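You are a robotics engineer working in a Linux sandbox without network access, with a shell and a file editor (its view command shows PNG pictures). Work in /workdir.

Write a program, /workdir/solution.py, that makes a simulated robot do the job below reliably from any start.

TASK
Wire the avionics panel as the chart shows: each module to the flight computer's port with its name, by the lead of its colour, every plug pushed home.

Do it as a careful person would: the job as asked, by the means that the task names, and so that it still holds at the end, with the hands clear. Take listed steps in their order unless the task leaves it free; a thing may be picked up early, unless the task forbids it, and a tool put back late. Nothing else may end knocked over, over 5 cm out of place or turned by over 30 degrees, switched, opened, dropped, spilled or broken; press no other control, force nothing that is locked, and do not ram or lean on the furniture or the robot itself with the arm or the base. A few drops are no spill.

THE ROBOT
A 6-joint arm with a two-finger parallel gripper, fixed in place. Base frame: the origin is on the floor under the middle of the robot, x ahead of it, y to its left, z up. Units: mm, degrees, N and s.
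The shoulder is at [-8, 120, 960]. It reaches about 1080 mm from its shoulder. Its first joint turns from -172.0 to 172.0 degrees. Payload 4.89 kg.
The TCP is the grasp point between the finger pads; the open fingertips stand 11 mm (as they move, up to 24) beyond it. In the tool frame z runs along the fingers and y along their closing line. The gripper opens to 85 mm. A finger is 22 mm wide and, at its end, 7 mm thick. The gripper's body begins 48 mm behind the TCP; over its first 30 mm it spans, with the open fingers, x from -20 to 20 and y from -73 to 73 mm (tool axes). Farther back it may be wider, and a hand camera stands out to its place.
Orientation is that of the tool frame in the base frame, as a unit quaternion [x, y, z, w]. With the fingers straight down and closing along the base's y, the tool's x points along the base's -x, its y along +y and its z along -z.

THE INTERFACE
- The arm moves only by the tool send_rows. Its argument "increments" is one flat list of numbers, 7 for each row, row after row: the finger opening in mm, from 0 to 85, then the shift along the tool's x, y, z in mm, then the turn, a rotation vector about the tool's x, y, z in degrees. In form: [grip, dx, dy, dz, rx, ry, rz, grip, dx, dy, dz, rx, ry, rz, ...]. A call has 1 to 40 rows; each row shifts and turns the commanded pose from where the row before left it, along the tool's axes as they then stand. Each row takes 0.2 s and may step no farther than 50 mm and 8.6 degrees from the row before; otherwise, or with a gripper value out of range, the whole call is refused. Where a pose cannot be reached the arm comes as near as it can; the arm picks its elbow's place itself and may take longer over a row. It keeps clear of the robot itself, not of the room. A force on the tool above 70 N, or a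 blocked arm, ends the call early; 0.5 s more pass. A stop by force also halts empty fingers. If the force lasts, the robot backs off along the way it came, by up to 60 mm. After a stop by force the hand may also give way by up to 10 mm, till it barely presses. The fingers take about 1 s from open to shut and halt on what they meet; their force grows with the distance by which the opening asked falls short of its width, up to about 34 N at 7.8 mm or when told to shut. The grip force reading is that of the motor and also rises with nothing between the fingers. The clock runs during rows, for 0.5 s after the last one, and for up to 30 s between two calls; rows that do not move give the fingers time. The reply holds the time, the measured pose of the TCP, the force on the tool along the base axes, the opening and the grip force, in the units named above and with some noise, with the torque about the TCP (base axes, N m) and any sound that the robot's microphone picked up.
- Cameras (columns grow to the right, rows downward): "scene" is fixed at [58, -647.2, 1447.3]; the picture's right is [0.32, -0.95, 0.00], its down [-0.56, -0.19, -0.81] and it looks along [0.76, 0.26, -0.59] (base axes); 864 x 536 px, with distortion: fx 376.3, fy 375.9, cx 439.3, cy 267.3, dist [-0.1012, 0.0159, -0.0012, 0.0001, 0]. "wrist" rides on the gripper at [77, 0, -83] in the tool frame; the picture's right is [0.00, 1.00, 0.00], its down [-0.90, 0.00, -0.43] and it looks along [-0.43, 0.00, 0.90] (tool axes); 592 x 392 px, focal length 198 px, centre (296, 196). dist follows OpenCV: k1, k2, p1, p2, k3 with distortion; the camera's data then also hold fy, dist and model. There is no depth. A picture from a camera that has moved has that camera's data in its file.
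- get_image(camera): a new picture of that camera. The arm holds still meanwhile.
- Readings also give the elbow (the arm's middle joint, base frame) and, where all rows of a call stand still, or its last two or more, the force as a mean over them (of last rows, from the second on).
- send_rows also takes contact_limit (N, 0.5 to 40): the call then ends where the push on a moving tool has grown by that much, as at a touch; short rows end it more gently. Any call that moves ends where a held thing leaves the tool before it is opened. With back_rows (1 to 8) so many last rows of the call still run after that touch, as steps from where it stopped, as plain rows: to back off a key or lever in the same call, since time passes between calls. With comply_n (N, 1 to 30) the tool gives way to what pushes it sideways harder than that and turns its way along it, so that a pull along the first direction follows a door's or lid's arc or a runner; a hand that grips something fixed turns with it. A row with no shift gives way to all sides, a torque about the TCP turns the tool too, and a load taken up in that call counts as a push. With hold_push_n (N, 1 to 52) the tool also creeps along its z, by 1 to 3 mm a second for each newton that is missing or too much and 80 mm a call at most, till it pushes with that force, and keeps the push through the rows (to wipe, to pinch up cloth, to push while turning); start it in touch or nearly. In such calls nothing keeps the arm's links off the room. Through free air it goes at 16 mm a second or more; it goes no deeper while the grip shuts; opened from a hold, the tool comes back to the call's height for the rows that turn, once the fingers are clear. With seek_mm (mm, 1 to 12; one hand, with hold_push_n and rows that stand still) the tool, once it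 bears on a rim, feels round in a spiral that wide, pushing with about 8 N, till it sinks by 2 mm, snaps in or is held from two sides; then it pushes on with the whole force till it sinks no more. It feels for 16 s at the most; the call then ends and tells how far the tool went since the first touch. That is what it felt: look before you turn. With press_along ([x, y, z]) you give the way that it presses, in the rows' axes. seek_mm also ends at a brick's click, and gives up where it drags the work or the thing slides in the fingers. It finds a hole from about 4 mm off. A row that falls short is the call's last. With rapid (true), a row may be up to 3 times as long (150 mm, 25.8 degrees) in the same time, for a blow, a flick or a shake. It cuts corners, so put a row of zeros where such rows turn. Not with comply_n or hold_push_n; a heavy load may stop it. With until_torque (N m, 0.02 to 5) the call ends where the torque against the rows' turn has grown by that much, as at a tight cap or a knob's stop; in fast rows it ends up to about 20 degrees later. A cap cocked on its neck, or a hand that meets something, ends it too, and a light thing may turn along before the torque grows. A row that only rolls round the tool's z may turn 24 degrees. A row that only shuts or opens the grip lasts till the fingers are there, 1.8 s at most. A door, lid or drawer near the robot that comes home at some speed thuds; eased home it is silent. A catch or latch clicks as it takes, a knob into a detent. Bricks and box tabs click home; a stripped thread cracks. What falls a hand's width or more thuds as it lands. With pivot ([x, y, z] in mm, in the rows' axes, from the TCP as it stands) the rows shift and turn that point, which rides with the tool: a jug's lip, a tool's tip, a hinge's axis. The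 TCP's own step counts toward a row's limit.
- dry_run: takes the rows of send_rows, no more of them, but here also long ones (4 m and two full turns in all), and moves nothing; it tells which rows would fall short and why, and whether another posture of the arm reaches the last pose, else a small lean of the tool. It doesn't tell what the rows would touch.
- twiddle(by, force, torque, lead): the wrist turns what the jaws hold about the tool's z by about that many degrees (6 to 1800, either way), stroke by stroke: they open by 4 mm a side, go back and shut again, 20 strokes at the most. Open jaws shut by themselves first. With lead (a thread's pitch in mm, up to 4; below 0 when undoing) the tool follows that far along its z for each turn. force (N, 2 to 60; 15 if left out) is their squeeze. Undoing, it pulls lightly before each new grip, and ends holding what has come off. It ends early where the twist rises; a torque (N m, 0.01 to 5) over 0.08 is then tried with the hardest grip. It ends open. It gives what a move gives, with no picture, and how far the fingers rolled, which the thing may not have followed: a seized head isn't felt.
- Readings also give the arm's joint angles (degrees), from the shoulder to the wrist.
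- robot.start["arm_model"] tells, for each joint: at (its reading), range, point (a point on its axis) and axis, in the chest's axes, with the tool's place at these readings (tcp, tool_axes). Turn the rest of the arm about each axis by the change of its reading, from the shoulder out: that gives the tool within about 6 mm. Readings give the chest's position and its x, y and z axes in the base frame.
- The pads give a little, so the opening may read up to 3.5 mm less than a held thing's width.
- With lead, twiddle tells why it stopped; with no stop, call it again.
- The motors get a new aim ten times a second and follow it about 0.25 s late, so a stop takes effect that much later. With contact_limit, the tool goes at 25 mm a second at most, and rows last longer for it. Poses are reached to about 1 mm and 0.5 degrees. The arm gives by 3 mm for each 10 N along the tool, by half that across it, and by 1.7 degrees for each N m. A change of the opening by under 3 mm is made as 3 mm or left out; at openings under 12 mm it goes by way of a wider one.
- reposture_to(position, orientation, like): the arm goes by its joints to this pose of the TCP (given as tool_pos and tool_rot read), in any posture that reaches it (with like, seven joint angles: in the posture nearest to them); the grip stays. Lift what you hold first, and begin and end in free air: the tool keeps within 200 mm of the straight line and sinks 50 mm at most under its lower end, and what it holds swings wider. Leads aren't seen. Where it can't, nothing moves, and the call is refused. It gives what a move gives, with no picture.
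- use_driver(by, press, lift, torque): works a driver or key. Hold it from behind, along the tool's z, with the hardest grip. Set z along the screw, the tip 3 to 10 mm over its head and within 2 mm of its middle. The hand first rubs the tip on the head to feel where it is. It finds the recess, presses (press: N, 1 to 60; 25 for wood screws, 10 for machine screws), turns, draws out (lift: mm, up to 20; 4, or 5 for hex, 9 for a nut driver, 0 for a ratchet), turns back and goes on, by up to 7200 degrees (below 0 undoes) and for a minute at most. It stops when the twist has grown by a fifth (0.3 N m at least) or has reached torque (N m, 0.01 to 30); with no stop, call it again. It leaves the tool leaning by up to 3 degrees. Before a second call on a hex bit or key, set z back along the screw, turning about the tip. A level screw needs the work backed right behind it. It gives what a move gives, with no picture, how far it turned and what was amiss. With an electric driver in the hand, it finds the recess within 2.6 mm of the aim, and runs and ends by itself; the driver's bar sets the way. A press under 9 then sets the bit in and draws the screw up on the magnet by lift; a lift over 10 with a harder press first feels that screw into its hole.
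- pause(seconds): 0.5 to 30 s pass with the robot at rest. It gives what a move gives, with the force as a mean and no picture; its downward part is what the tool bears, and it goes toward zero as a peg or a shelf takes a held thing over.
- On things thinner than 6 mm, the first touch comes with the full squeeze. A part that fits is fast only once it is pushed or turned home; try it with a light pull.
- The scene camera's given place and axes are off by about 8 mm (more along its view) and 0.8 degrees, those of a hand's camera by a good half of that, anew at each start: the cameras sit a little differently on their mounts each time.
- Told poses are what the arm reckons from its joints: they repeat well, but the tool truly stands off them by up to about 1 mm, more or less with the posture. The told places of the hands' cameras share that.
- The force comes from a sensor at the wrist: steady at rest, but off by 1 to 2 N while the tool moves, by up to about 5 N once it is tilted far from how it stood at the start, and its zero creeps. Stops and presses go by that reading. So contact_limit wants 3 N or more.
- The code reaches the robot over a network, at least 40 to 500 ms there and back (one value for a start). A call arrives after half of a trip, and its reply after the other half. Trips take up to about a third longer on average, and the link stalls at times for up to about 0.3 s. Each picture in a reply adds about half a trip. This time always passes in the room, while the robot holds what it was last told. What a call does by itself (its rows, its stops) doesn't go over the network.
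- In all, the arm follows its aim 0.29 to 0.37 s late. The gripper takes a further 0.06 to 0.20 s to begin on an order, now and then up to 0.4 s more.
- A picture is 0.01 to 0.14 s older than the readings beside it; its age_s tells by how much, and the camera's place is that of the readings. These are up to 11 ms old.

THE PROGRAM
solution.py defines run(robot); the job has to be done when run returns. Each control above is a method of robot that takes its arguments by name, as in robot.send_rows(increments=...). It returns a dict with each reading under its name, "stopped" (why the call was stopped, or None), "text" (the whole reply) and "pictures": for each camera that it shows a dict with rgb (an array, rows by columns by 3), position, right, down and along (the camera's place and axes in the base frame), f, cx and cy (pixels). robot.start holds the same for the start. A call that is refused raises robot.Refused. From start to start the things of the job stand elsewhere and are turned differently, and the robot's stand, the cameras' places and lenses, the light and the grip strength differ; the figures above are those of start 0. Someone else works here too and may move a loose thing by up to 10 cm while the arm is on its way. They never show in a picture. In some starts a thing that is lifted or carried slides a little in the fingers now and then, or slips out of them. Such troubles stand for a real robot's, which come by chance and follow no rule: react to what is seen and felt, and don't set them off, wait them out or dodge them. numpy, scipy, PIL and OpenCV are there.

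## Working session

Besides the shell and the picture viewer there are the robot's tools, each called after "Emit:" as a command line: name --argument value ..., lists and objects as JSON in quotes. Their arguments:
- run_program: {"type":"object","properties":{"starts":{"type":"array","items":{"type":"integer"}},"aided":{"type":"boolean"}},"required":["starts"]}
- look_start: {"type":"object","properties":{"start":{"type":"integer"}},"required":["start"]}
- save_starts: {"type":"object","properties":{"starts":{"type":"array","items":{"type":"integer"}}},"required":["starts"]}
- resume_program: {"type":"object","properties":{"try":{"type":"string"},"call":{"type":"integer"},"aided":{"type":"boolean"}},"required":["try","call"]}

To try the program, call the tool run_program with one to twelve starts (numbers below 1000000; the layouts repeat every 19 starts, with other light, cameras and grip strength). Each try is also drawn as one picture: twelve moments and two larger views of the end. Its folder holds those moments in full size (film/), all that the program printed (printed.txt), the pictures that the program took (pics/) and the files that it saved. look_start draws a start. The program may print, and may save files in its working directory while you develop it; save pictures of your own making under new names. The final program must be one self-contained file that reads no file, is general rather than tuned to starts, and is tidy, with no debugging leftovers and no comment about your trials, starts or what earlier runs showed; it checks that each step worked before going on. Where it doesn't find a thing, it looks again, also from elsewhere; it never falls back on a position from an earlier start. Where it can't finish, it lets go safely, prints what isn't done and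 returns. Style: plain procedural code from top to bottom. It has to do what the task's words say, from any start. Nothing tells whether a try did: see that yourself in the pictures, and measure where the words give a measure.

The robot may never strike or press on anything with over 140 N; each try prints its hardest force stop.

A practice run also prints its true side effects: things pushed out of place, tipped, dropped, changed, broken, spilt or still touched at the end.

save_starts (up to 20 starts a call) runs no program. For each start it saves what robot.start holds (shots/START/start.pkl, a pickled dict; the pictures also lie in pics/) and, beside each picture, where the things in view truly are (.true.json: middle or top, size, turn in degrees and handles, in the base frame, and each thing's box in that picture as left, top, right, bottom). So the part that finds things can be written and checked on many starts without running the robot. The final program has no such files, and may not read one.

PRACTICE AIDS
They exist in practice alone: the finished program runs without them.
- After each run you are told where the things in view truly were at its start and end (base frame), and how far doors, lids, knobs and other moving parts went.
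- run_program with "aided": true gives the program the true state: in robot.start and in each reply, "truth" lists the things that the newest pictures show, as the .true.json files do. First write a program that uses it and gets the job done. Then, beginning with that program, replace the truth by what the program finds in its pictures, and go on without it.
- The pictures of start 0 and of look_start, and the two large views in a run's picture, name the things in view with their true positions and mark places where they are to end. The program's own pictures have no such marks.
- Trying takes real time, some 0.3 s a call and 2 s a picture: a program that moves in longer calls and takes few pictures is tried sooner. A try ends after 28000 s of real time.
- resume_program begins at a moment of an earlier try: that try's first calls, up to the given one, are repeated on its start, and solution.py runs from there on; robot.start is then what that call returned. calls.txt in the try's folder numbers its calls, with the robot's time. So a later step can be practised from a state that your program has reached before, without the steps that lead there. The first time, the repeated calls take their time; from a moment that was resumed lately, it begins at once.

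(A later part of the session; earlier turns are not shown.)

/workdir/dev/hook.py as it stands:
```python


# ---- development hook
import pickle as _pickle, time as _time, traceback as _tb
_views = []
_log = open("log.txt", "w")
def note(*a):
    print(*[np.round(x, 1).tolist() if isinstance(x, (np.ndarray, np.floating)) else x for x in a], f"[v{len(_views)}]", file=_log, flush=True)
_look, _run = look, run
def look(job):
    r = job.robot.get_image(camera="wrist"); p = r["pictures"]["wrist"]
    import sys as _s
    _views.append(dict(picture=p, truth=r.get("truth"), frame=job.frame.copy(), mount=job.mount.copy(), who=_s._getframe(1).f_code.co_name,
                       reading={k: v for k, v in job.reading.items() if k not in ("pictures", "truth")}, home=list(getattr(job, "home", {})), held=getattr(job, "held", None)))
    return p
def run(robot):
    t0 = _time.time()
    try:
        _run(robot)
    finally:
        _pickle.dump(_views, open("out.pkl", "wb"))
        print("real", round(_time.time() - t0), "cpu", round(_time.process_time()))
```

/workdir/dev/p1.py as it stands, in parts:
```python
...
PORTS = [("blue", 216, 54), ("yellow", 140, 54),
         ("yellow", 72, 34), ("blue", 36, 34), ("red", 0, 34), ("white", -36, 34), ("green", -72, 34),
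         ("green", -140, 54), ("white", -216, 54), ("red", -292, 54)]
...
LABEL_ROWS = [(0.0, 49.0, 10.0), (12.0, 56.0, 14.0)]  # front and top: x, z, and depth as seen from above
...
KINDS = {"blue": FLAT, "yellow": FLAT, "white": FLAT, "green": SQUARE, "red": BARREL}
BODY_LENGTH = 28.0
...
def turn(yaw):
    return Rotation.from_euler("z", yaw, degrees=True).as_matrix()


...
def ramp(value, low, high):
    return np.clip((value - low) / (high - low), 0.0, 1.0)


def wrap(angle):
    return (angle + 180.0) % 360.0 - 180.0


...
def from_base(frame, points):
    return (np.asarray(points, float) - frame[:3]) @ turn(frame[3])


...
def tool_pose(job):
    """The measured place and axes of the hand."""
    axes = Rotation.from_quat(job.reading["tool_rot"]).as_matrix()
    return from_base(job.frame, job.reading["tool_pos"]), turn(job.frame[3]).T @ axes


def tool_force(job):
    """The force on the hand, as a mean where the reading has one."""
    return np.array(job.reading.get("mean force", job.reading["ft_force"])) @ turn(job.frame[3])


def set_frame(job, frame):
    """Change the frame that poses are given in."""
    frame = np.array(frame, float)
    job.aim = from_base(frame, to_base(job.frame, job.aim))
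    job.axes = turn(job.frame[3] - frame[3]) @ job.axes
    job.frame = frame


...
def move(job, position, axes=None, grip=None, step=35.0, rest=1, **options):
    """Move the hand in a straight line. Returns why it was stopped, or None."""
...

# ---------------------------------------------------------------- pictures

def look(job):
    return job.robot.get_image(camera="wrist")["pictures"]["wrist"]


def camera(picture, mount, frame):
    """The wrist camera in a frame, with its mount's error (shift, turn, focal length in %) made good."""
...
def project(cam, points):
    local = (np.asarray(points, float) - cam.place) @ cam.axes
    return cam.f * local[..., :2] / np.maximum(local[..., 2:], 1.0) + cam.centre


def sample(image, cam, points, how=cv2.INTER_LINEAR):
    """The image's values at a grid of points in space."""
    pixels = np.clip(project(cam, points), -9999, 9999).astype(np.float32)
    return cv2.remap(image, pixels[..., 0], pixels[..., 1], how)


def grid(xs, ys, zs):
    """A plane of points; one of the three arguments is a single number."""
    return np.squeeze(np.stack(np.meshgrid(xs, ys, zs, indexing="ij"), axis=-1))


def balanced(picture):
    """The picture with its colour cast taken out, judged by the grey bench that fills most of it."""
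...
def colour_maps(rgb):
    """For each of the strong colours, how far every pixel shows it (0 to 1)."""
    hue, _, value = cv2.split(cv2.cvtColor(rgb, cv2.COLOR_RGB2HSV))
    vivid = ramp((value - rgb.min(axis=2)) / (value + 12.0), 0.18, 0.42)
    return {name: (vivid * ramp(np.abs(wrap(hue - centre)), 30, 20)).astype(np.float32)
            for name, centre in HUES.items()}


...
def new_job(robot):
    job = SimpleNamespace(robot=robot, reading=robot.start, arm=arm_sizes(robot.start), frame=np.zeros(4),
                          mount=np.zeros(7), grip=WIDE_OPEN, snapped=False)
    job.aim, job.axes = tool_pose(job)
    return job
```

View /tmp/m1.png

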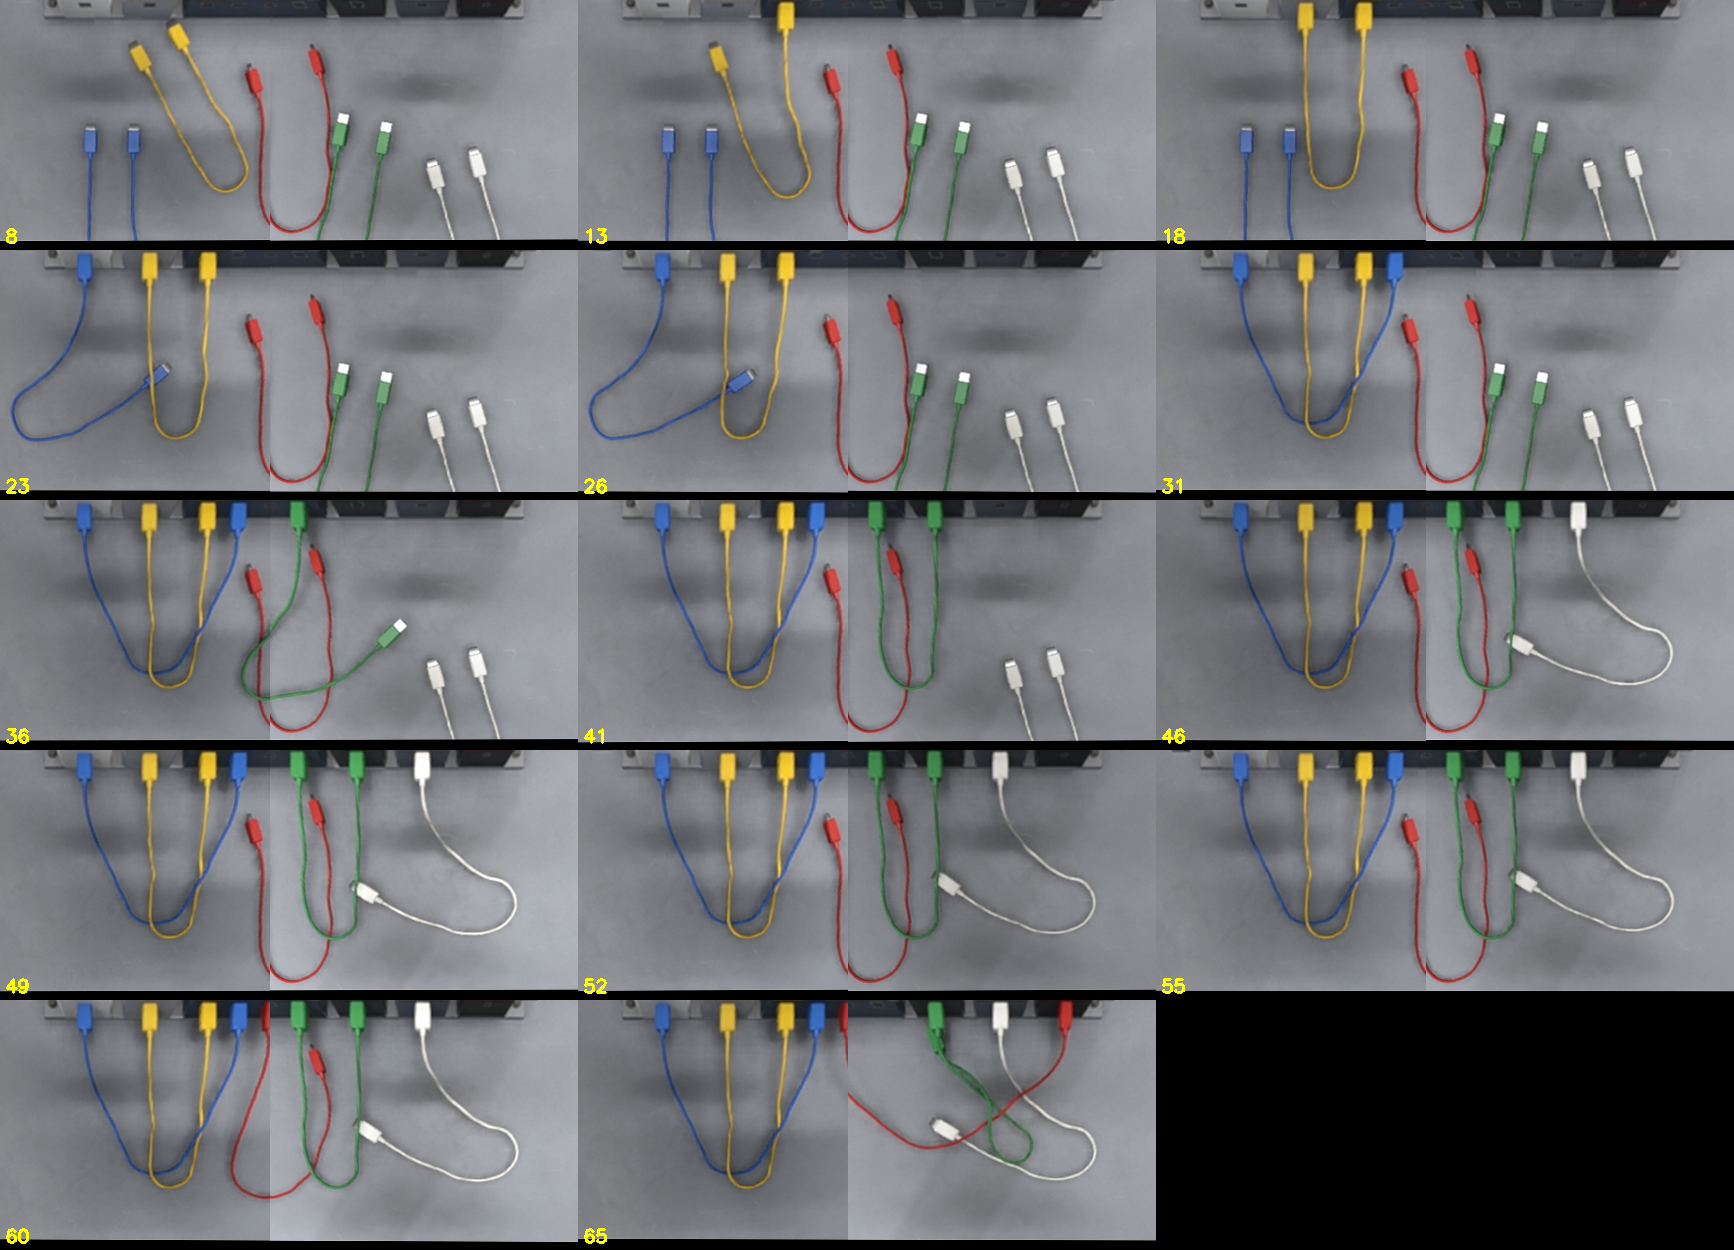

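```bash
cd /workdir/dev && cat > lay.py <<'E'
import pickle,json,numpy as np,cv2
from p1 import *
ims=[];FR={}
for s in range(19):
    st=pickle.load(open(f'../shots/{s}/start.pkl','rb')); p=dict(st['pictures']['scene'])
    T=json.load(open(f'../shots/{s}/pics/000_scene.true.json'))['things']
    K=np.array([[p['f'],0,p['cx']],[0,p.get('fy',p['f']),p['cy']],[0,0,1]]); D=np.array(p.get('dist',[0]*5),float)
    K2=K.copy(); K2[1,1]=p['f']
    p['rgb']=cv2.undistort(p['rgb'],K,D,None,K2)
    P=[t for t in T if 'plug' in t['name']]
    b=np.array([[(t['box'][0]+t['box'][2])/2,(t['box'][1]+t['box'][3])/2] for t in P])
    b=cv2.undistortPoints(b[:,None],K,D,None,K2)[:,0]
    off=np.median(b-project(camera(p,np.zeros(7),np.zeros(4)),[t['centre'] for t in P]),0)
    p['cx']+=off[0]; p['cy']+=off[1]
    maps=colour_maps(balanced(p)); cam=camera(p,np.zeros(7),np.zeros(4))
    xs,ys=np.arange(700,1000,2.),np.arange(-60,260,2.)
    sc=0
    for n,y,w in PORTS:
        if n in maps:
            for x,z,d in LABEL_ROWS:
                for dy in (-w/3,0,w/3): sc=sc+sample(maps[n],cam,grid(xs+x,ys+y+dy,740+z))
    i,j=np.unravel_index(sc.argmax(),sc.shape); fr=np.array([xs[i],ys[j],740,0]); FR[s]=fr
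    cam=camera(p,np.zeros(7),fr); c=1.7
    im=sample(p['rgb'],cam,grid(np.arange(20,-420,-c),np.arange(330,-430,-c),3.),cv2.INTER_CUBIC)[...,::-1].copy()
    for n,y,w in PORTS: cv2.circle(im,(int((330-y)/c),int(20/c)),3,dict(red=(0,0,255),green=(0,200,0),blue=(255,0,0),yellow=(0,255,255),white=(255,255,255))[n],-1)
    cv2.putText(im,str(s),(5,im.shape[0]-8),0,.7,(0,255,255),2); ims.append(im)
    print(s,fr[:2],' '.join(f"{t['name'][0]}({t['centre'][0]-fr[0]:.0f},{t['centre'][1]-fr[1]:.0f},{t['yaw']+90:.0f})" for t in sorted(P,key=lambda t:-t['centre'][1])))
ims.append(ims[0]*0)
cv2.imwrite('/tmp/m1.png',np.vstack([np.hstack(ims[i:i+4]) for i in range(0,20,4)]))
E
python3 lay.py
```

```text
0 [790.  42.] b(-165,209,-1) b(-165,153,-1) y(-57,146,29) y(-30,97,29) r(-87,-1,17) r(-62,-83,17) g(-154,-117,-11) g(-165,-172,-11) w(-210,-238,16) w(-195,-292,16)
1 [782.  38.] b(-81,239,-24) b(-103,188,-24) y(-39,181,-1) y(-40,125,-1) r(-29,-28,0) g(-106,-66,-10) r(-28,-114,0) g(-116,-122,-10) w(-69,-268,-2) w(-71,-324,-2)
2 [882. 186.] b(-48,226,25) b(-24,175,25) y(-143,90,3) y(-144,35,0) r(-66,-6,-6) r(-76,-91,-6) g(-86,-134,-1) g(-87,-190,-1) w(-67,-311,18) w(-49,-364,18)
3 [882.  88.] b(-120,252,-19) b(-137,199,-19) y(-35,178,-13) y(-48,123,-13) r(-58,-26,-19) r(-86,-107,-19) g(-89,-186,14) g(-76,-240,14) w(-162,-256,3) w(-159,-312,3)
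4 [734. 194.] b(-163,218,1) b(-162,162,1) y(-65,107,25) y(-46,58,23) r(-59,3,-5) r(-52,-70,-2) g(-83,-197,23) g(-63,-249,27) w(-198,-272,38) w(-139,-320,35)
5 [782. 186.] b(-176,204,-17) b(-192,150,-17) y(-47,102,-17) y(-63,49,-17) r(-102,-1,15) r(-83,-86,12) w(-136,-173,-15) g(-39,-176,-19) g(-64,-217,-14) w(-148,-229,-12)
6 [834. 140.] b(-169,207,2) b(-168,151,2) y(-73,129,-11) y(-84,74,-11) r(-86,-25,-16) r(-109,-108,-16) g(-49,-184,-2) w(-190,-237,26) g(-50,-240,-2) w(-166,-287,26)
7 [882. 140.] b(-75,251,-27) b(-100,201,-27) y(-61,125,26) y(-37,75,26) r(-75,-27,-5) r(-82,-112,-5) g(-39,-179,-8) w(-188,-231,0) g(-46,-234,-9) w(-185,-285,2)
8 [832. 188.] b(-62,236,-4) b(-69,191,-1) y(-62,131,-27) y(-118,95,-28) r(-107,-19,21) r(-73,-88,21) g(-24,-139,0) g(-31,-193,-2) w(-76,-325,28) w(-50,-374,28)
9 [782.  36.] b(-123,240,-23) b(-145,189,-23) y(-44,127,3) y(-41,71,3) r(-94,-13,37) r(-43,-82,36) g(-45,-206,-21) w(-153,-251,-2) g(-76,-255,-25) w(-155,-307,-2)
10 [934.  90.] b(-30,286,-26) b(-55,235,-26) y(-96,118,5) y(-104,68,4) r(-30,19,-13) r(-51,-64,-15) g(-121,-146,26) g(-99,-197,27) w(-135,-266,-16) w(-169,-317,-19)
11 [936. 186.] b(-146,200,-4) b(-150,145,-7) y(-92,127,-6) y(-99,70,-4) r(-26,6,-27) r(-62,-72,-24) g(-99,-124,1) g(-98,-180,1) w(-82,-316,-27) w(-107,-366,-27)
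12 [936.  88.] b(-61,212,-11) b(-72,157,-11) y(-92,68,32) y(-62,20,32) r(-139,-27,32) r(-96,-98,23) g(-77,-174,-5) g(-127,-226,-1) w(-89,-277,16) w(-73,-330,16)
13 [882. 140.] b(-77,270,-31) b(-106,222,-31) y(-96,151,10) y(-87,96,10) r(-116,10,28) r(-93,-68,31) g(-96,-119,12) g(-77,-170,13) w(-167,-260,19) w(-150,-313,19)
14 [884.  40.] b(-67,280,-17) b(-83,226,-17) y(-30,175,-37) y(-64,130,-37) r(-86,-15,-15) r(-107,-98,-15) g(-45,-123,-7) g(-52,-179,-7) w(-120,-258,-6) w(-126,-314,-6)
15 [888.  88.] b(-65,241,-20) b(-84,189,-20) y(-61,127,6) y(-55,72,6) r(-94,-8,4) r(-88,-93,4) g(-74,-182,1) g(-74,-238,1) w(-90,-301,14) w(-76,-355,14)
16 [836. 134.] b(-43,275,-28) b(-69,226,-28) y(-110,151,-3) y(-113,95,-3) r(-53,19,-17) r(-77,-63,-17) g(-132,-138,2) g(-132,-191,6) w(-29,-255,-21) w(-49,-307,-22)
17 [932.  90.] b(-37,300,6) b(-32,244,6) y(-76,122,-6) y(-82,66,-6) r(-27,17,-12) r(-45,-68,-12) g(-130,-116,-1) g(-131,-172,-1) w(-159,-228,16) w(-144,-282,16)
18 [832.  88.] b(-108,272,-8) b(-116,216,-8) y(-45,172,17) y(-28,119,14) r(-104,13,-30) r(-131,-62,-29) g(-99,-169,20) g(-80,-222,20) w(-75,-297,30) w(-46,-345,30)
```

View /tmp/m1.png

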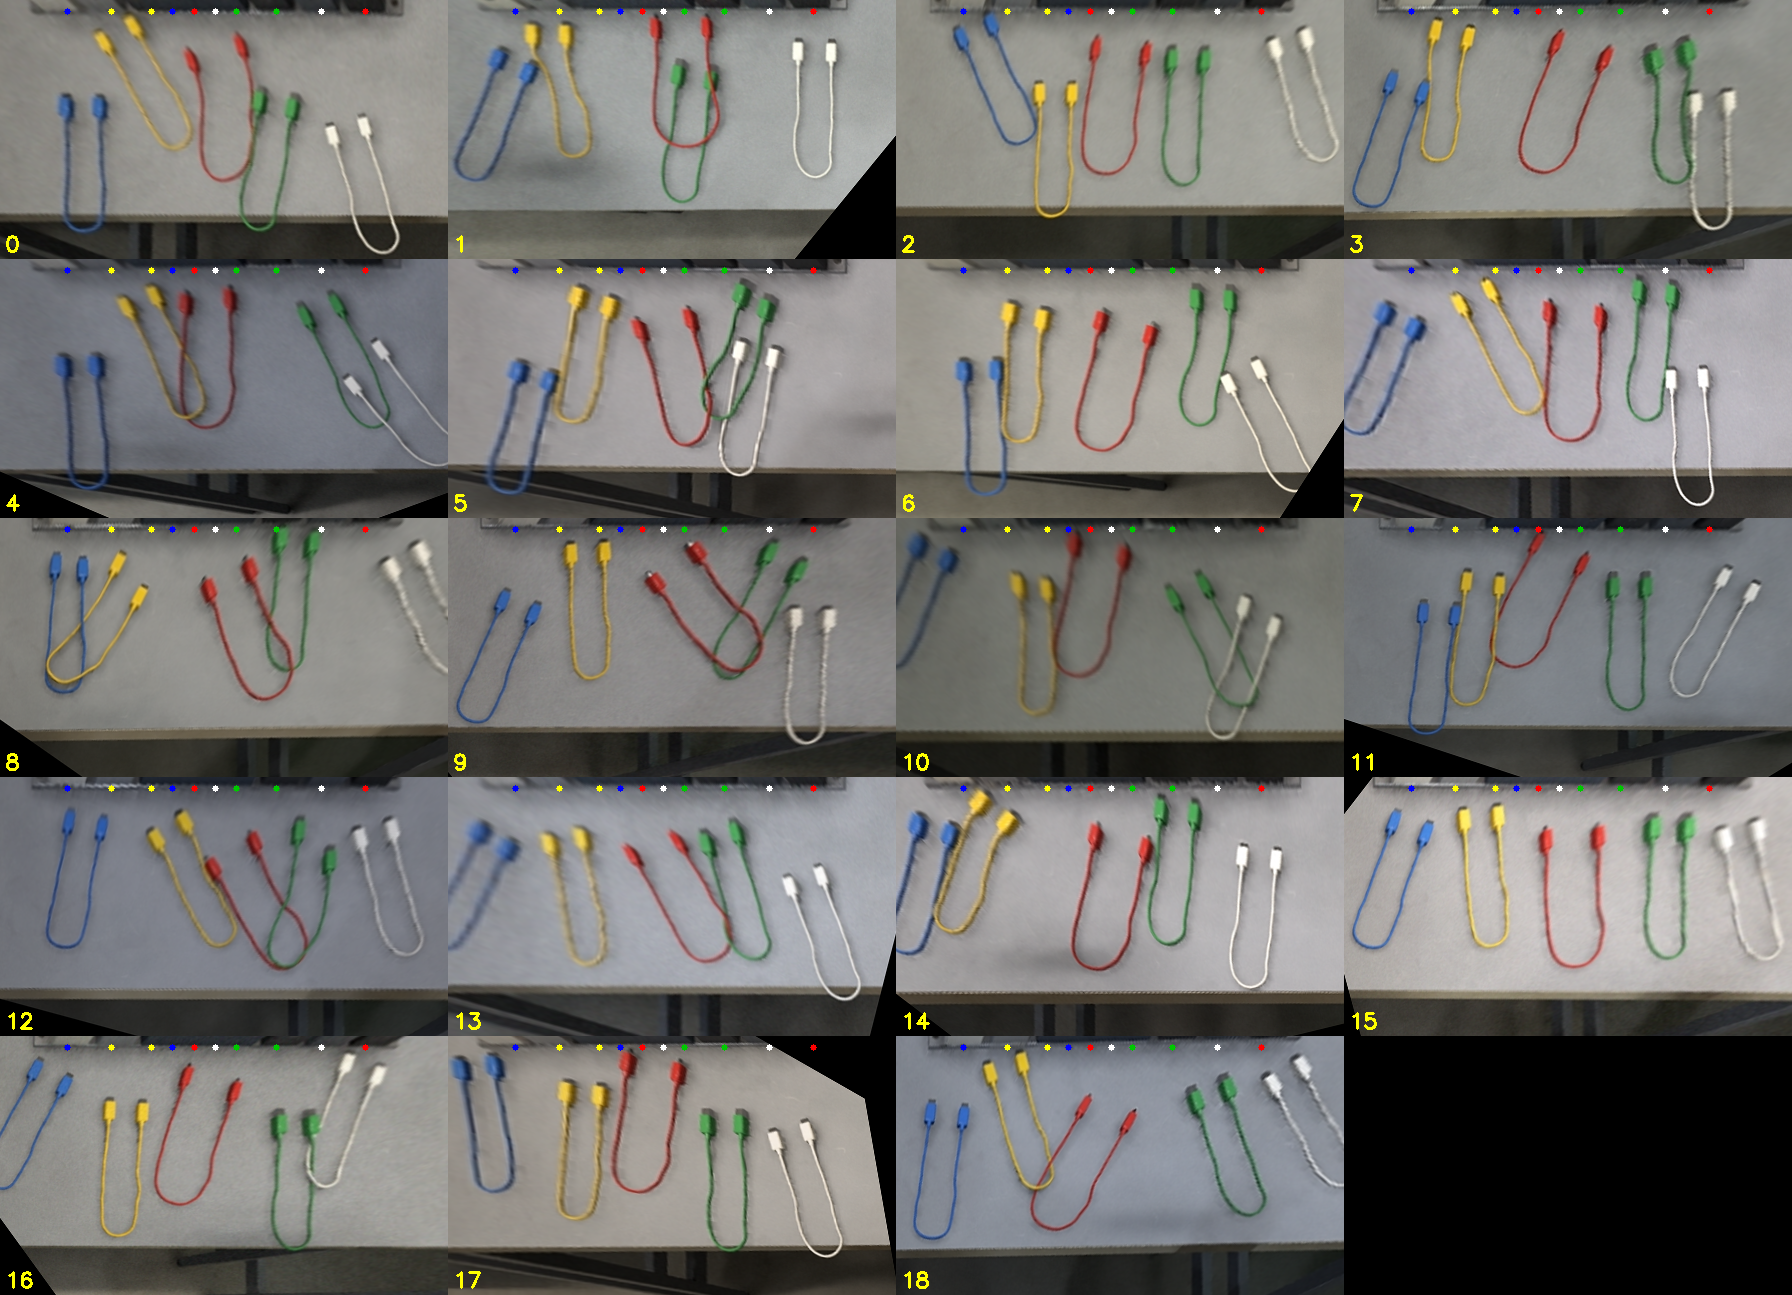

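```bash
cd /workdir/dev && sed -n 20,48p ../runs/009_start19/calls.txt | cut -c1-110; cat > e1.py <<'E'


def run(robot):
    job = new_job(robot)
    set_frame(job, [780.2, 37.8, 739.6, 0]); job.grip = 0
    def st(tag):
        look(job)
        t = min([t for t in _views[-1]["truth"] if t["name"] == "yellow plug"], key=lambda t: abs(t["centre"][1] - 110))
        note(tag, tool_pose(job)[0], tool_force(job), job.reading["width"], t["centre"], t["yaw"], t["tilt"], [l for l in job.reading["text"].split("\n") if "heard" in l])
    move(job, job.aim, rest=2); st("start")
    home = job.aim.copy()
    for i in range(9):
        move(job, job.aim - [1, 0, 0], rest=2); st("pull")
    move(job, home + [12, 0, 0], step=0.8, contact_limit=26); st("push")
    move(job, job.aim, rest=2); home = job.aim.copy()
    move(job, job.aim, grip=25, rest=2); st("open")
    move(job, home + [0, 0, 30]); move(job, home + [-22, 14, 30], grip=0, rest=2); move(job, home + [-22, 14, 0]); st("beside")
    for i in range(8):
        move(job, job.aim - [0, 1.5, 0], rest=2); st("side")
    move(job, home + [-22, 14, 0], rest=3); st("back")
E
cat p1.py e1.py hook.py > ../solution.py
```

```text
20 32.5 s get_image
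21 35.8 s send_rows
22 36.0 s get_image
23 37.6 s send_rows
24 38.9 s send_rows
25 42.0 s send_rows
26 43.0 s send_rows
27 44.9 s send_rows
28 46.5 s send_rows
29 48.1 s send_rows
30 48.3 s get_image
31 50.5 s send_rows
32 52.1 s send_rows
33 52.3 s get_image
34 55.2 s send_rows
35 56.1 s send_rows
36 57.6 s send_rows
37 58.8 s send_rows
38 60.0 s send_rows
39 63.9 s send_rows
40 67.9 s send_rows
41 69.3 s send_rows
42 70.7 s send_rows
43 72.1 s send_rows
44 74.1 s send_rows
45 74.3 s get_image
46 77.7 s send_rows
47 78.0 s get_image
48 81.5 s send_rows
```

Emit:
resume_program --try "009_start19" --call 40 --aided true

```text
start 19: the program ran to its end; ended at 115 s after 47 calls; force stops 0; side effects: av yellow lead b is still touched; picture: runs/010_start19/film.png
truly, at the start (base frame, mm): blue lead middle [500.0, 224.0, 742.0]; blue plug middle [625.0, 251.0, 745.0], turned -91.0 degrees; blue plug middle [625.0, 195.0, 745.0], turned -91.0 degrees; yellow lead middle [637.0, 103.0, 743.0]; yellow plug middle [733.0, 188.0, 745.0], turned -61.0 degrees; yellow plug middle [760.0, 140.0, 745.0], turned -61.0 degrees; green lead middle [506.0, -78.0, 743.0]; green plug middle [636.0, -75.0, 746.0], turned -101.0 degrees; green plug middle [625.0, -130.0, 746.0], turned -101.0 degrees; white lead middle [467.0, -257.0, 742.0]; white plug middle [580.0, -195.0, 745.0], turned -74.0 degrees; white plug middle [595.0, -249.0, 745.0], turned -74.0 degrees; red lead middle [589.0, -15.0, 743.0]; red plug middle [703.0, 41.0, 746.0], turned -73.0 degrees; red plug middle [728.0, -41.0, 746.0], turned -73.0 degrees
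truly, at the end (base frame, mm): blue lead middle [500.0, 224.0, 742.0]; blue plug middle [625.0, 251.0, 745.0], turned -91.0 degrees; blue plug middle [625.0, 195.0, 745.0], turned -91.0 degrees; yellow lead middle [632.0, 115.0, 749.0]; yellow plug middle [732.0, 188.0, 745.0], turned -70.0 degrees; yellow plug middle [768.0, 111.0, 774.0], turned -91.0 degrees; green lead middle [506.0, -78.0, 743.0]; green plug middle [636.0, -75.0, 746.0], turned -101.0 degrees; green plug middle [625.0, -130.0, 746.0], turned -101.0 degrees; white lead middle [467.0, -257.0, 742.0]; white plug middle [580.0, -195.0, 745.0], turned -74.0 degrees; white plug middle [595.0, -249.0, 745.0], turned -74.0 degrees; red lead middle [589.0, -15.0, 743.0]; red plug middle [703.0, 41.0, 746.0], turned -73.0 degrees; red plug middle [728.0, -41.0, 746.0], turned -73.0 degrees; wiring chart middle [974.0, 81.0, 873.0], turned -89.0 degrees
real 45 cpu 1
```

```bash
cd /workdir && cat runs/010_start19/log.txt
```

```text
start [-26.0, 72.0, 56.0] [-4.7, -0.2, -0.4] 16.7 [769.0, 110.0, 774.0] -90.0 90 [] [v1]
pull [-26.0, 72.1, 55.9] [-1.7, -0.7, -1.2] 16.7 [769.0, 110.0, 774.0] -90.0 90 [] [v2]
pull [-26.1, 72.1, 55.9] [1.6, -1.6, -1.8] 16.7 [769.0, 110.0, 774.0] -90.0 90 [] [v3]
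pull [-26.2, 72.0, 55.8] [5.6, -0.2, -2.6] 16.7 [769.0, 110.0, 774.0] -90.0 91 [] [v4]
pull [-26.8, 72.2, 55.7] [6.7, -0.7, -2.5] 16.7 [769.0, 110.0, 774.0] -90.0 91 [] [v5]
pull [-27.5, 72.1, 55.6] [6.6, -0.9, -2.4] 16.7 [768.0, 110.0, 774.0] -90.0 91 [] [v6]
pull [-28.8, 72.0, 55.8] [6.8, -0.6, -2.2] 16.7 [767.0, 110.0, 774.0] -90.0 91 [] [v7]
pull [-29.5, 72.1, 55.8] [6.9, -0.6, -1.9] 16.7 [766.0, 110.0, 774.0] -90.0 91 [] [v8]
pull [-33.9, 72.3, 55.8] [-1.4, -1.4, 0.4] 16.7 [762.0, 111.0, 774.0] -90.0 90 ['heard: pop'] [v9]
pull [-34.1, 72.2, 55.7] [-1.2, -1.1, 1.2] 16.7 [761.0, 111.0, 774.0] -90.0 90 [] [v10]
push [-25.9, 72.6, 56.0] [-3.5, -1.0, 1.8] 16.7 [769.0, 110.0, 774.0] -90.0 90 ['heard: snap'] [v11]
open [-26.0, 72.4, 55.9] [-1.4, -0.6, -0.3] 24.8 [769.0, 110.0, 774.0] -90.0 90 [] [v12]
beside [-47.3, 86.1, 54.8] [-0.8, -1.2, -0.7] 0.0 [769.0, 110.0, 773.0] -90.0 92 [] [v13]
side [-47.2, 85.2, 55.1] [-1.7, 0.7, -0.5] 0.0 [769.0, 110.0, 774.0] -89.0 92 [] [v14]
side [-47.1, 83.4, 55.5] [-2.3, 0.9, -0.2] 0.0 [769.0, 110.0, 774.0] -88.0 91 [] [v15]
side [-46.9, 82.7, 55.6] [-2.6, 1.2, -0.2] 0.0 [769.0, 110.0, 774.0] -87.0 91 [] [v16]
side [-47.3, 81.3, 55.4] [-2.7, 3.7, -0.1] 0.0 [769.0, 109.0, 774.0] -86.0 91 [] [v17]
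side [-47.9, 80.2, 55.6] [-3.2, 3.9, -0.2] 0.0 [769.0, 109.0, 774.0] -84.0 91 [] [v18]
side [-48.2, 79.3, 55.3] [-5.4, 5.6, 0.2] 0.0 [769.0, 109.0, 774.0] -82.0 91 [] [v19]
side [-48.9, 77.2, 55.5] [-6.3, 3.8, 0.4] 0.0 [768.0, 108.0, 774.0] -79.0 91 [] [v20]
side [-49.0, 75.4, 55.6] [-8.5, 4.5, 0.6] 0.0 [768.0, 107.0, 774.0] -77.0 91 [] [v21]
back [-47.9, 85.8, 55.1] [-3.9, -0.5, -0.8] 0.0 [768.0, 111.0, 774.0] -91.0 91 [] [v22]
```

```bash
cd /workdir/dev && cat > w0.py <<'E'
import pickle,json,numpy as np,cv2,glob
from p1 import *
ims=[]
for s in list(range(19))+list(range(119,139)):
    st=pickle.load(open(f'../shots/{s}/start.pkl','rb')); p=st['pictures']['wrist']
    T=json.load(open(f'../shots/{s}/pics/000_wrist.true.json'))['things']
    W=[t for t in T if t['name']=='white plug']
    if not W: continue
    b=W[0]['box']; cx,cy=(b[0]+b[2])//2,(b[1]+b[3])//2
    rgb=np.pad(p['rgb'],((60,60),(60,60),(0,0)))
    crop=rgb[cy+60-45:cy+60+25,cx+60-45:cx+60+60]
    im=cv2.resize(crop,None,fx=2,fy=2,interpolation=cv2.INTER_NEAREST)[...,::-1].copy()
    cv2.putText(im,f"{s} {p['rgb'][b[1]:b[3]+1,b[0]:b[2]+1].min(2).max()}/{int(np.median(crop.min(2)))}",(3,15),0,.45,(0,255,255),1); ims.append(im)
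while len(ims)%7: ims.append(ims[0]*0)
cv2.imwrite('/tmp/m1.png',np.vstack([np.hstack(ims[i:i+7]) for i in range(0,len(ims),7)]))
E
python3 w0.py
```

```text
Traceback (most recent call last):
  File "/workdir/dev/w0.py", line 9, in <module>
    b=W[0]['box']; cx,cy=(b[0]+b[2])//2,(b[1]+b[3])//2
      ~~~~^^^^^^^
KeyError: 'box'
```

View /tmp/m1.png

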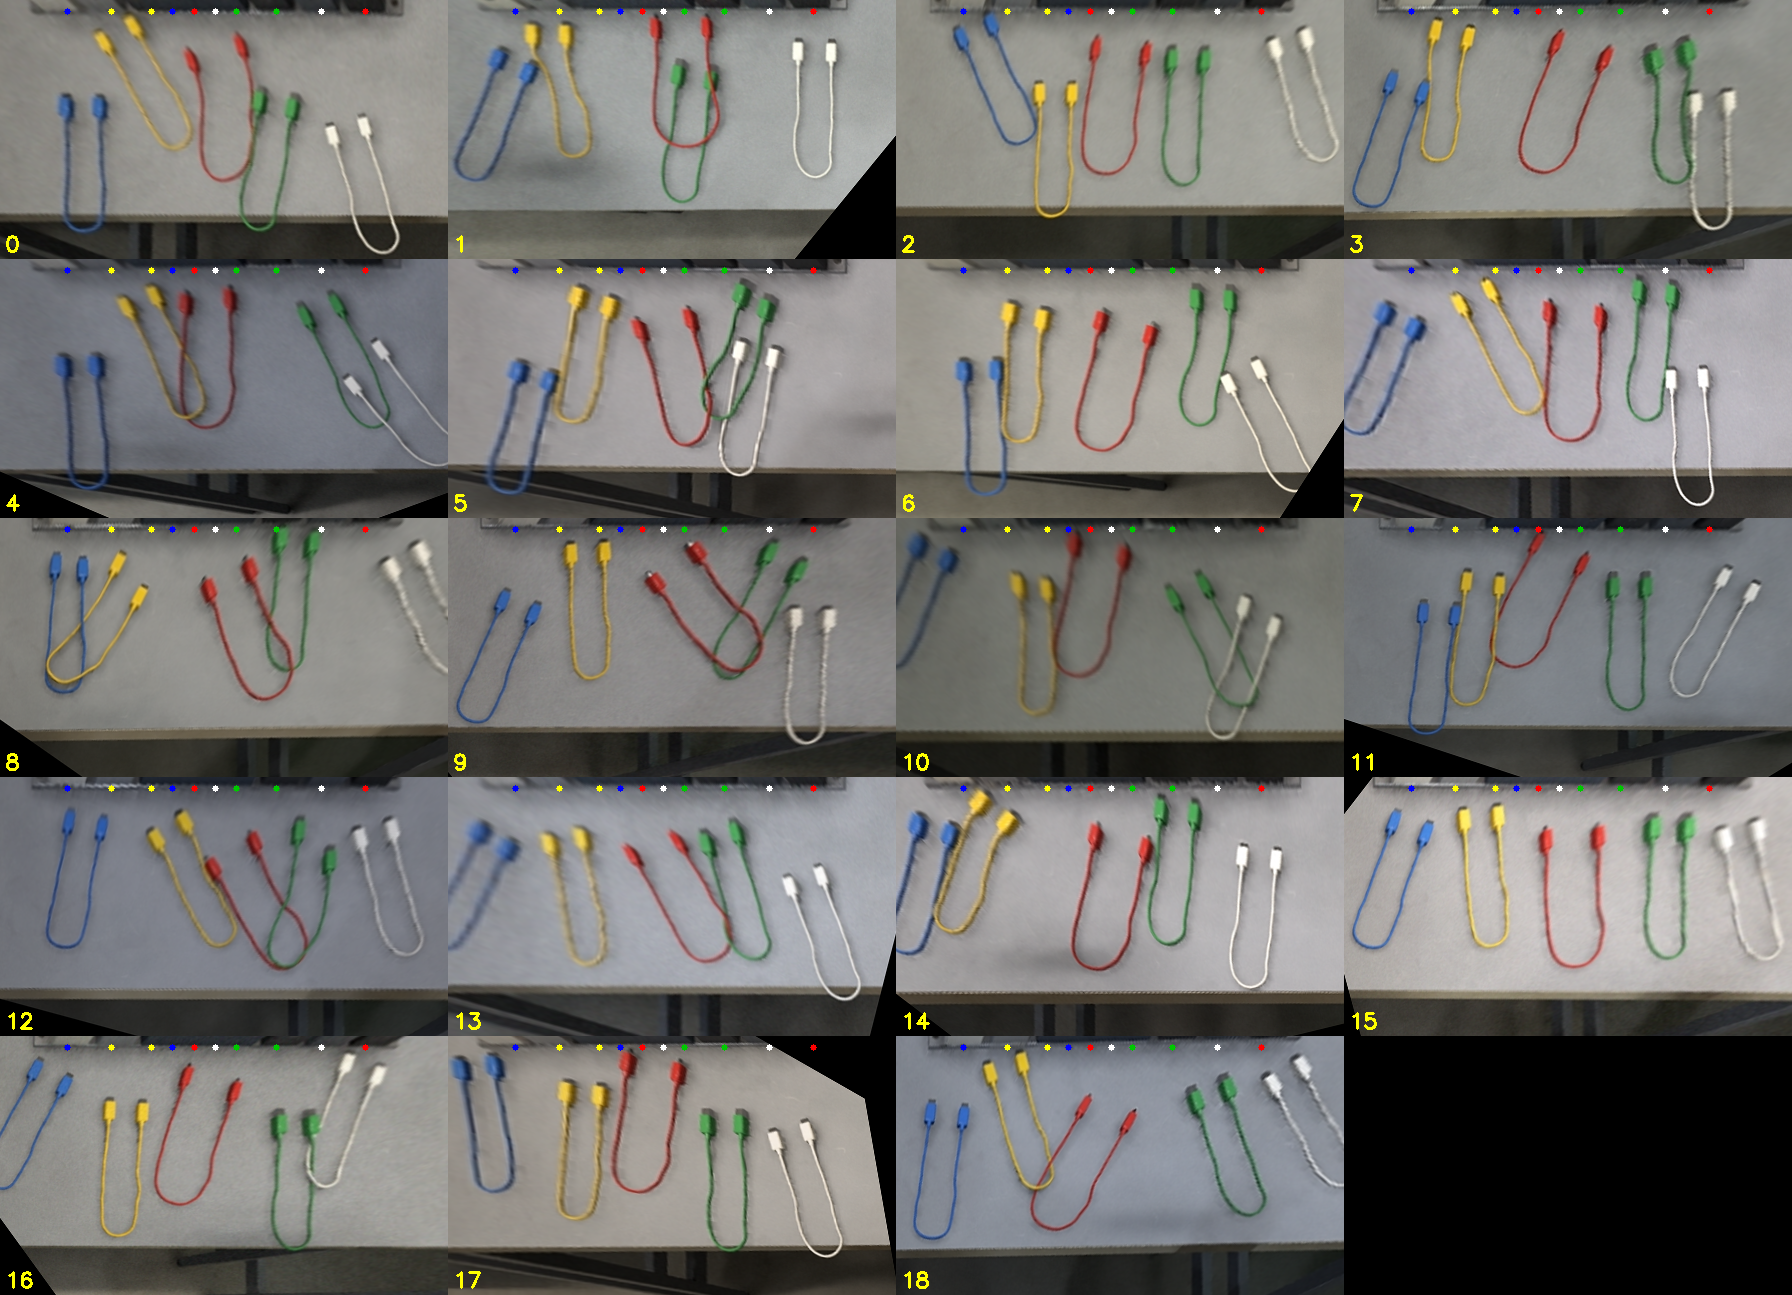

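```bash
cd /workdir/dev && cat > p2.py <<'E'


# ---------------------------------------------------------------- finding the plugs

def top_view(job, picture, middle, yaw, reach, cell, height=7.0):
    """Maps of the five lead colours on a level plane round a spot, along and across a heading."""
    xs, ys = [cell * np.arange(-int(half / cell), int(half / cell) + 1) for half in reach]
    points = grid(xs, ys, height) @ turn(yaw).T + [*middle, 0.0]
    rgb = sample(balanced(picture), camera(picture, job.mount, job.frame), points)
    maps = colour_maps(rgb)
    light = rgb.min(axis=2)
    bench = cv2.medianBlur(np.clip(light, 0, 255).astype(np.uint8), int(70 / cell) | 1)
    maps["white"] = ramp(light / (bench + 4.0), 1.1, 1.25).astype(np.float32)
    for layer in maps.values():
        layer[points[..., 0] > -3.0] = 0.0
    return SimpleNamespace(maps=maps, points=points[..., :2], yaw=yaw, cell=cell)


def plug_pattern(kind, yaw, cell):
    """Weights that answer to a plug's body with its cable behind and none of its colour round it."""
    steps = cell * np.arange(-int(38 / cell), int(38 / cell) + 1)
    along, across, _ = np.moveaxis(grid(steps, steps, 0.0) @ turn(yaw), -1, 0)
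    end, side = BODY_LENGTH / 2, kind.width / 2

    def band(back, front, inner, outer):
        weights = (ramp(along - back, -cell / 2, cell / 2) * ramp(front - along, -cell / 2, cell / 2)
                   * ramp(abs(across) - inner, -cell / 2, cell / 2) * ramp(outer - abs(across), -cell / 2, cell / 2))
        return weights / weights.sum()

    return (0.8 * band(-end, end, 2, side) + 0.2 * band(-end - 20, -end, -9, 2.5)
            - 0.4 * band(-end, end, side, side + 5) - 0.3 * band(end, end + 8, -9, side)
            - 0.3 * band(-end - 8, -end, 4, side + 2)).astype(np.float32)


def match_plugs(view, colour, yaws, least=0.45):
    """The plugs of one colour in a top view, the clearest first."""
    layer = view.maps[colour]
    scores = np.array([cv2.filter2D(layer, -1, plug_pattern(KINDS[colour], yaw, view.cell), borderType=cv2.BORDER_CONSTANT)
                       for yaw in yaws])
    best, plugs = scores.max(axis=0), []
    while best.max() > least:
        i, j = np.unravel_index(best.argmax(), best.shape)
        place = view.points[i, j]
        plugs.append(SimpleNamespace(colour=colour, place=place, score=best[i, j],
                                     yaw=wrap(view.yaw + yaws[scores[:, i, j].argmax()])))
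        best[np.linalg.norm(view.points - place, axis=2) < 20] = 0.0
    return plugs
E
cat > ev.py <<'E'
import pickle,sys,numpy as np,cv2,time,glob
np.set_printoptions(suppress=True,precision=1,linewidth=200)
exec(open('p1.py').read()+open('p2.py').read())
def truth(v):
    out=[]
    for t in v['truth']:
        if 'plug' in t['name']:
            col=t['name'].split()[0]; yaw=wrap(t['yaw']+90-v['frame'][3])
            c=from_base(v['frame'],t['centre'])-turn(yaw)@[8 if col=='green' else 6.5,0,0]
            out.append(SimpleNamespace(colour=col,place=c[:2],yaw=yaw,z=c[2]))
    return out
if __name__=='__main__':
  for d in sys.argv[1:]:
    V=pickle.load(open(d+'/out.pkl','rb')); E={c:[] for c in KINDS}; FP=[];MISS=[]
    for i,v in enumerate(V):
        if v['who']!='survey' and not(v['who']=='run' and i in(8,9)): continue
        job=SimpleNamespace(mount=v['mount'],frame=v['frame'])
        y0=from_base(v['frame'],v['reading']['tool_pos'])[1]
        view=top_view(job,v['picture'],(-160,y0),0,(170,260),1.5)
        T=truth(v)
        for c in KINDS:
            P=match_plugs(view,c,np.arange(-180,180,10),0.3); used=set()
            for t in T:
                if t.colour!=c or t.z>20 or abs(t.place[1]-y0)>220: continue
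                m=[k for k,p in enumerate(P) if np.linalg.norm(p.place-t.place)<9]
                if not m: MISS.append((i,c,t.place)); continue
                p=P[m[0]]; E[c].append([p.score,*(p.place-t.place),wrap(p.yaw-t.yaw),i])
            for p in P:
                if not any(t.colour==c and t.z<20 and np.linalg.norm(p.place-t.place)<9 for t in T): FP.append((round(float(p.score),2),i,c,p.place,p.yaw))
    print(d)
    for c in E:
        e=np.array(E[c])
        if len(e): print('  ',c,len(e),'score %.2f(v%d) %.2f'%(e[:,0].min(),e[e[:,0].argmin(),4],np.median(e[:,0])),'mean',e[:,1:4].mean(0),'max',abs(e[:,1:4]).max(0))
    print('   miss',MISS[:6]); print('   fp',len(FP),sorted(FP,key=lambda f:-f[0])[:4])
E
time python3 ev.py ../runs/008_start0 ../runs/008_start17 ../runs/009_*
```

```text
../runs/008_start0
   blue 2 score 0.83(v8) 0.84 mean [-1.   0.5  0.8] max [1.8 0.7 0.8]
   yellow 2 score 0.54(v8) 0.59 mean [-0.5  2.2  0.8] max [1.3 2.6 0.8]
   white 2 score 0.64(v9) 0.66 mean [ 3.6  2.7 -1.2] max [4.3 3.5 6.2]
   green 1 score 0.47(v9) 0.47 mean [-1.7  0.5  0.8] max [1.7 0.5 0.8]
   red 3 score 0.63(v9) 0.63 mean [1.1 2.7 2.8] max [2.3 3.2 2.8]
   miss [(9, 'green', array([-160.2, -167.5]))]
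   fp 79 [(0.58, 8, 'white', array([-265. ,  -75.7]), np.float64(-90.0)), (0.51, 9, 'white', array([-268. , -128.5]), np.float64(-80.0)), (0.49, 8, 'white', array([-266.5,  135.8]), np.float64(80.0)), (0.48, 9, 'white', array([-266.5, -107.5]), np.float64(80.0))]
../runs/008_start17
   blue 2 score 0.70(v8) 0.71 mean [4.4 0.1 4. ] max [4.9 0.3 4. ]
   yellow 2 score 0.65(v8) 0.68 mean [ 3.9 -1.8 -4. ] max [4.  2.1 4. ]
   white 2 score 0.72(v9) 0.74 mean [ 4.4  0.  -1. ] max [4.4 0.8 6. ]
   green 2 score 0.37(v9) 0.44 mean [ 1.6 -0.4  1. ] max [2.1 0.7 1. ]
   red 2 score 0.59(v8) 0.62 mean [ 3.6 -0.8  2. ] max [4.4 1.2 2. ]
   miss []
   fp 83 [(0.56, 8, 'white', array([-263.5,   70.6]), np.float64(80.0)), (0.54, 9, 'white', array([-10.,  36.]), np.float64(100.0)), (0.51, 8, 'white', array([-263.5,  121.6]), np.float64(80.0)), (0.49, 8, 'white', array([-262. ,    4.6]), np.float64(-80.0))]
../runs/009_start19
   blue 8 score 0.59(v23) 0.83 mean [ 2.  -0.4  1.4] max [3.3 2.3 5. ]
   yellow 3 score 0.57(v8) 0.63 mean [3.9 1.6 0.6] max [4.  1.9 1. ]
   white 22 score 0.65(v19) 0.69 mean [ 5.   0.9 -1. ] max [7.4 3.4 6. ]
   green 14 score 0.32(v14) 0.42 mean [ 0.6 -0.7 11.9] max [  7.9   2.4 159. ]
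   red 37 score 0.63(v26) 0.64 mean [3.7 1.4 2.9] max [5.9 2.4 3. ]
   miss []
   fp 1088 [(0.67, 41, 'yellow', array([-16. , 136.9]), np.float64(0.0)), (0.67, 65, 'yellow', array([-17.5, 136.7]), np.float64(0.0)), (0.66, 26, 'yellow', array([-16. , 137.2]), np.float64(0.0)), (0.66, 31, 'yellow', array([-16. , 137.1]), np.float64(0.0))]
../runs/009_start30
   blue 7 score 0.30(v18) 0.76 mean [ 0.  -0.  -0.1] max [1.2 0.7 4. ]
   yellow 12 score 0.62(v51) 0.64 mean [ 2.3 -2.3  2.5] max [3.6 4.5 6. ]
   white 15 score 0.78(v34) 0.81 mean [ 0.7 -2.5 -3. ] max [1.4 3.1 3. ]
   green 11 score 0.59(v9) 0.60 mean [-0.2 -0.7 -0.8] max [1.  1.4 1. ]
   red 33 score 0.56(v49) 0.64 mean [ 1.6 -2.6 -0.1] max [4.6 4.4 8. ]
   miss []
   fp 1065 [(0.71, 23, 'white', array([-11.5,  39.9]), np.float64(100.0)), (0.68, 51, 'red', array([-70. , -65.4]), np.float64(-20.0)), (0.68, 56, 'red', array([-71.5, -68.9]), np.float64(-20.0)), (0.66, 8, 'white', array([-283. ,  120.2]), np.float64(-80.0))]
real	0m45.902s
user	0m45.617s
sys	0m0.276s
```

```bash
cd /workdir/dev && cat > v2.py <<'E'
from ev import *
ims=[]
COL=dict(red=(0,0,255),green=(0,200,0),blue=(255,80,0),yellow=(0,255,255),white=(255,255,255))
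for a in sys.argv[1:]:
    d,i=a.split(':'); v=pickle.load(open('../runs/'+d+'/out.pkl','rb'))[int(i)]
    job=SimpleNamespace(mount=v['mount'],frame=v['frame']); y0=from_base(v['frame'],v['reading']['tool_pos'])[1]
    view=top_view(job,v['picture'],(-160,y0),0,(190,260),1.2)
    rgb=sample(v['picture']['rgb'],camera(v['picture'],job.mount,job.frame),np.dstack([view.points,np.full(view.points.shape[:2],7.)]))
    m=sum(view.maps[c][...,None]*np.array(COL[c]) for c in COL).clip(0,255).astype(np.uint8)
    ims.append(np.vstack([rgb[::-1,::-1,::-1],m[::-1,::-1]]))
cv2.imwrite('/tmp/m1.png',np.hstack(ims))
E
python3 v2.py 008_start0:9 008_start17:9 009_start19:42 009_start30:52
```

```text
(no output)
```

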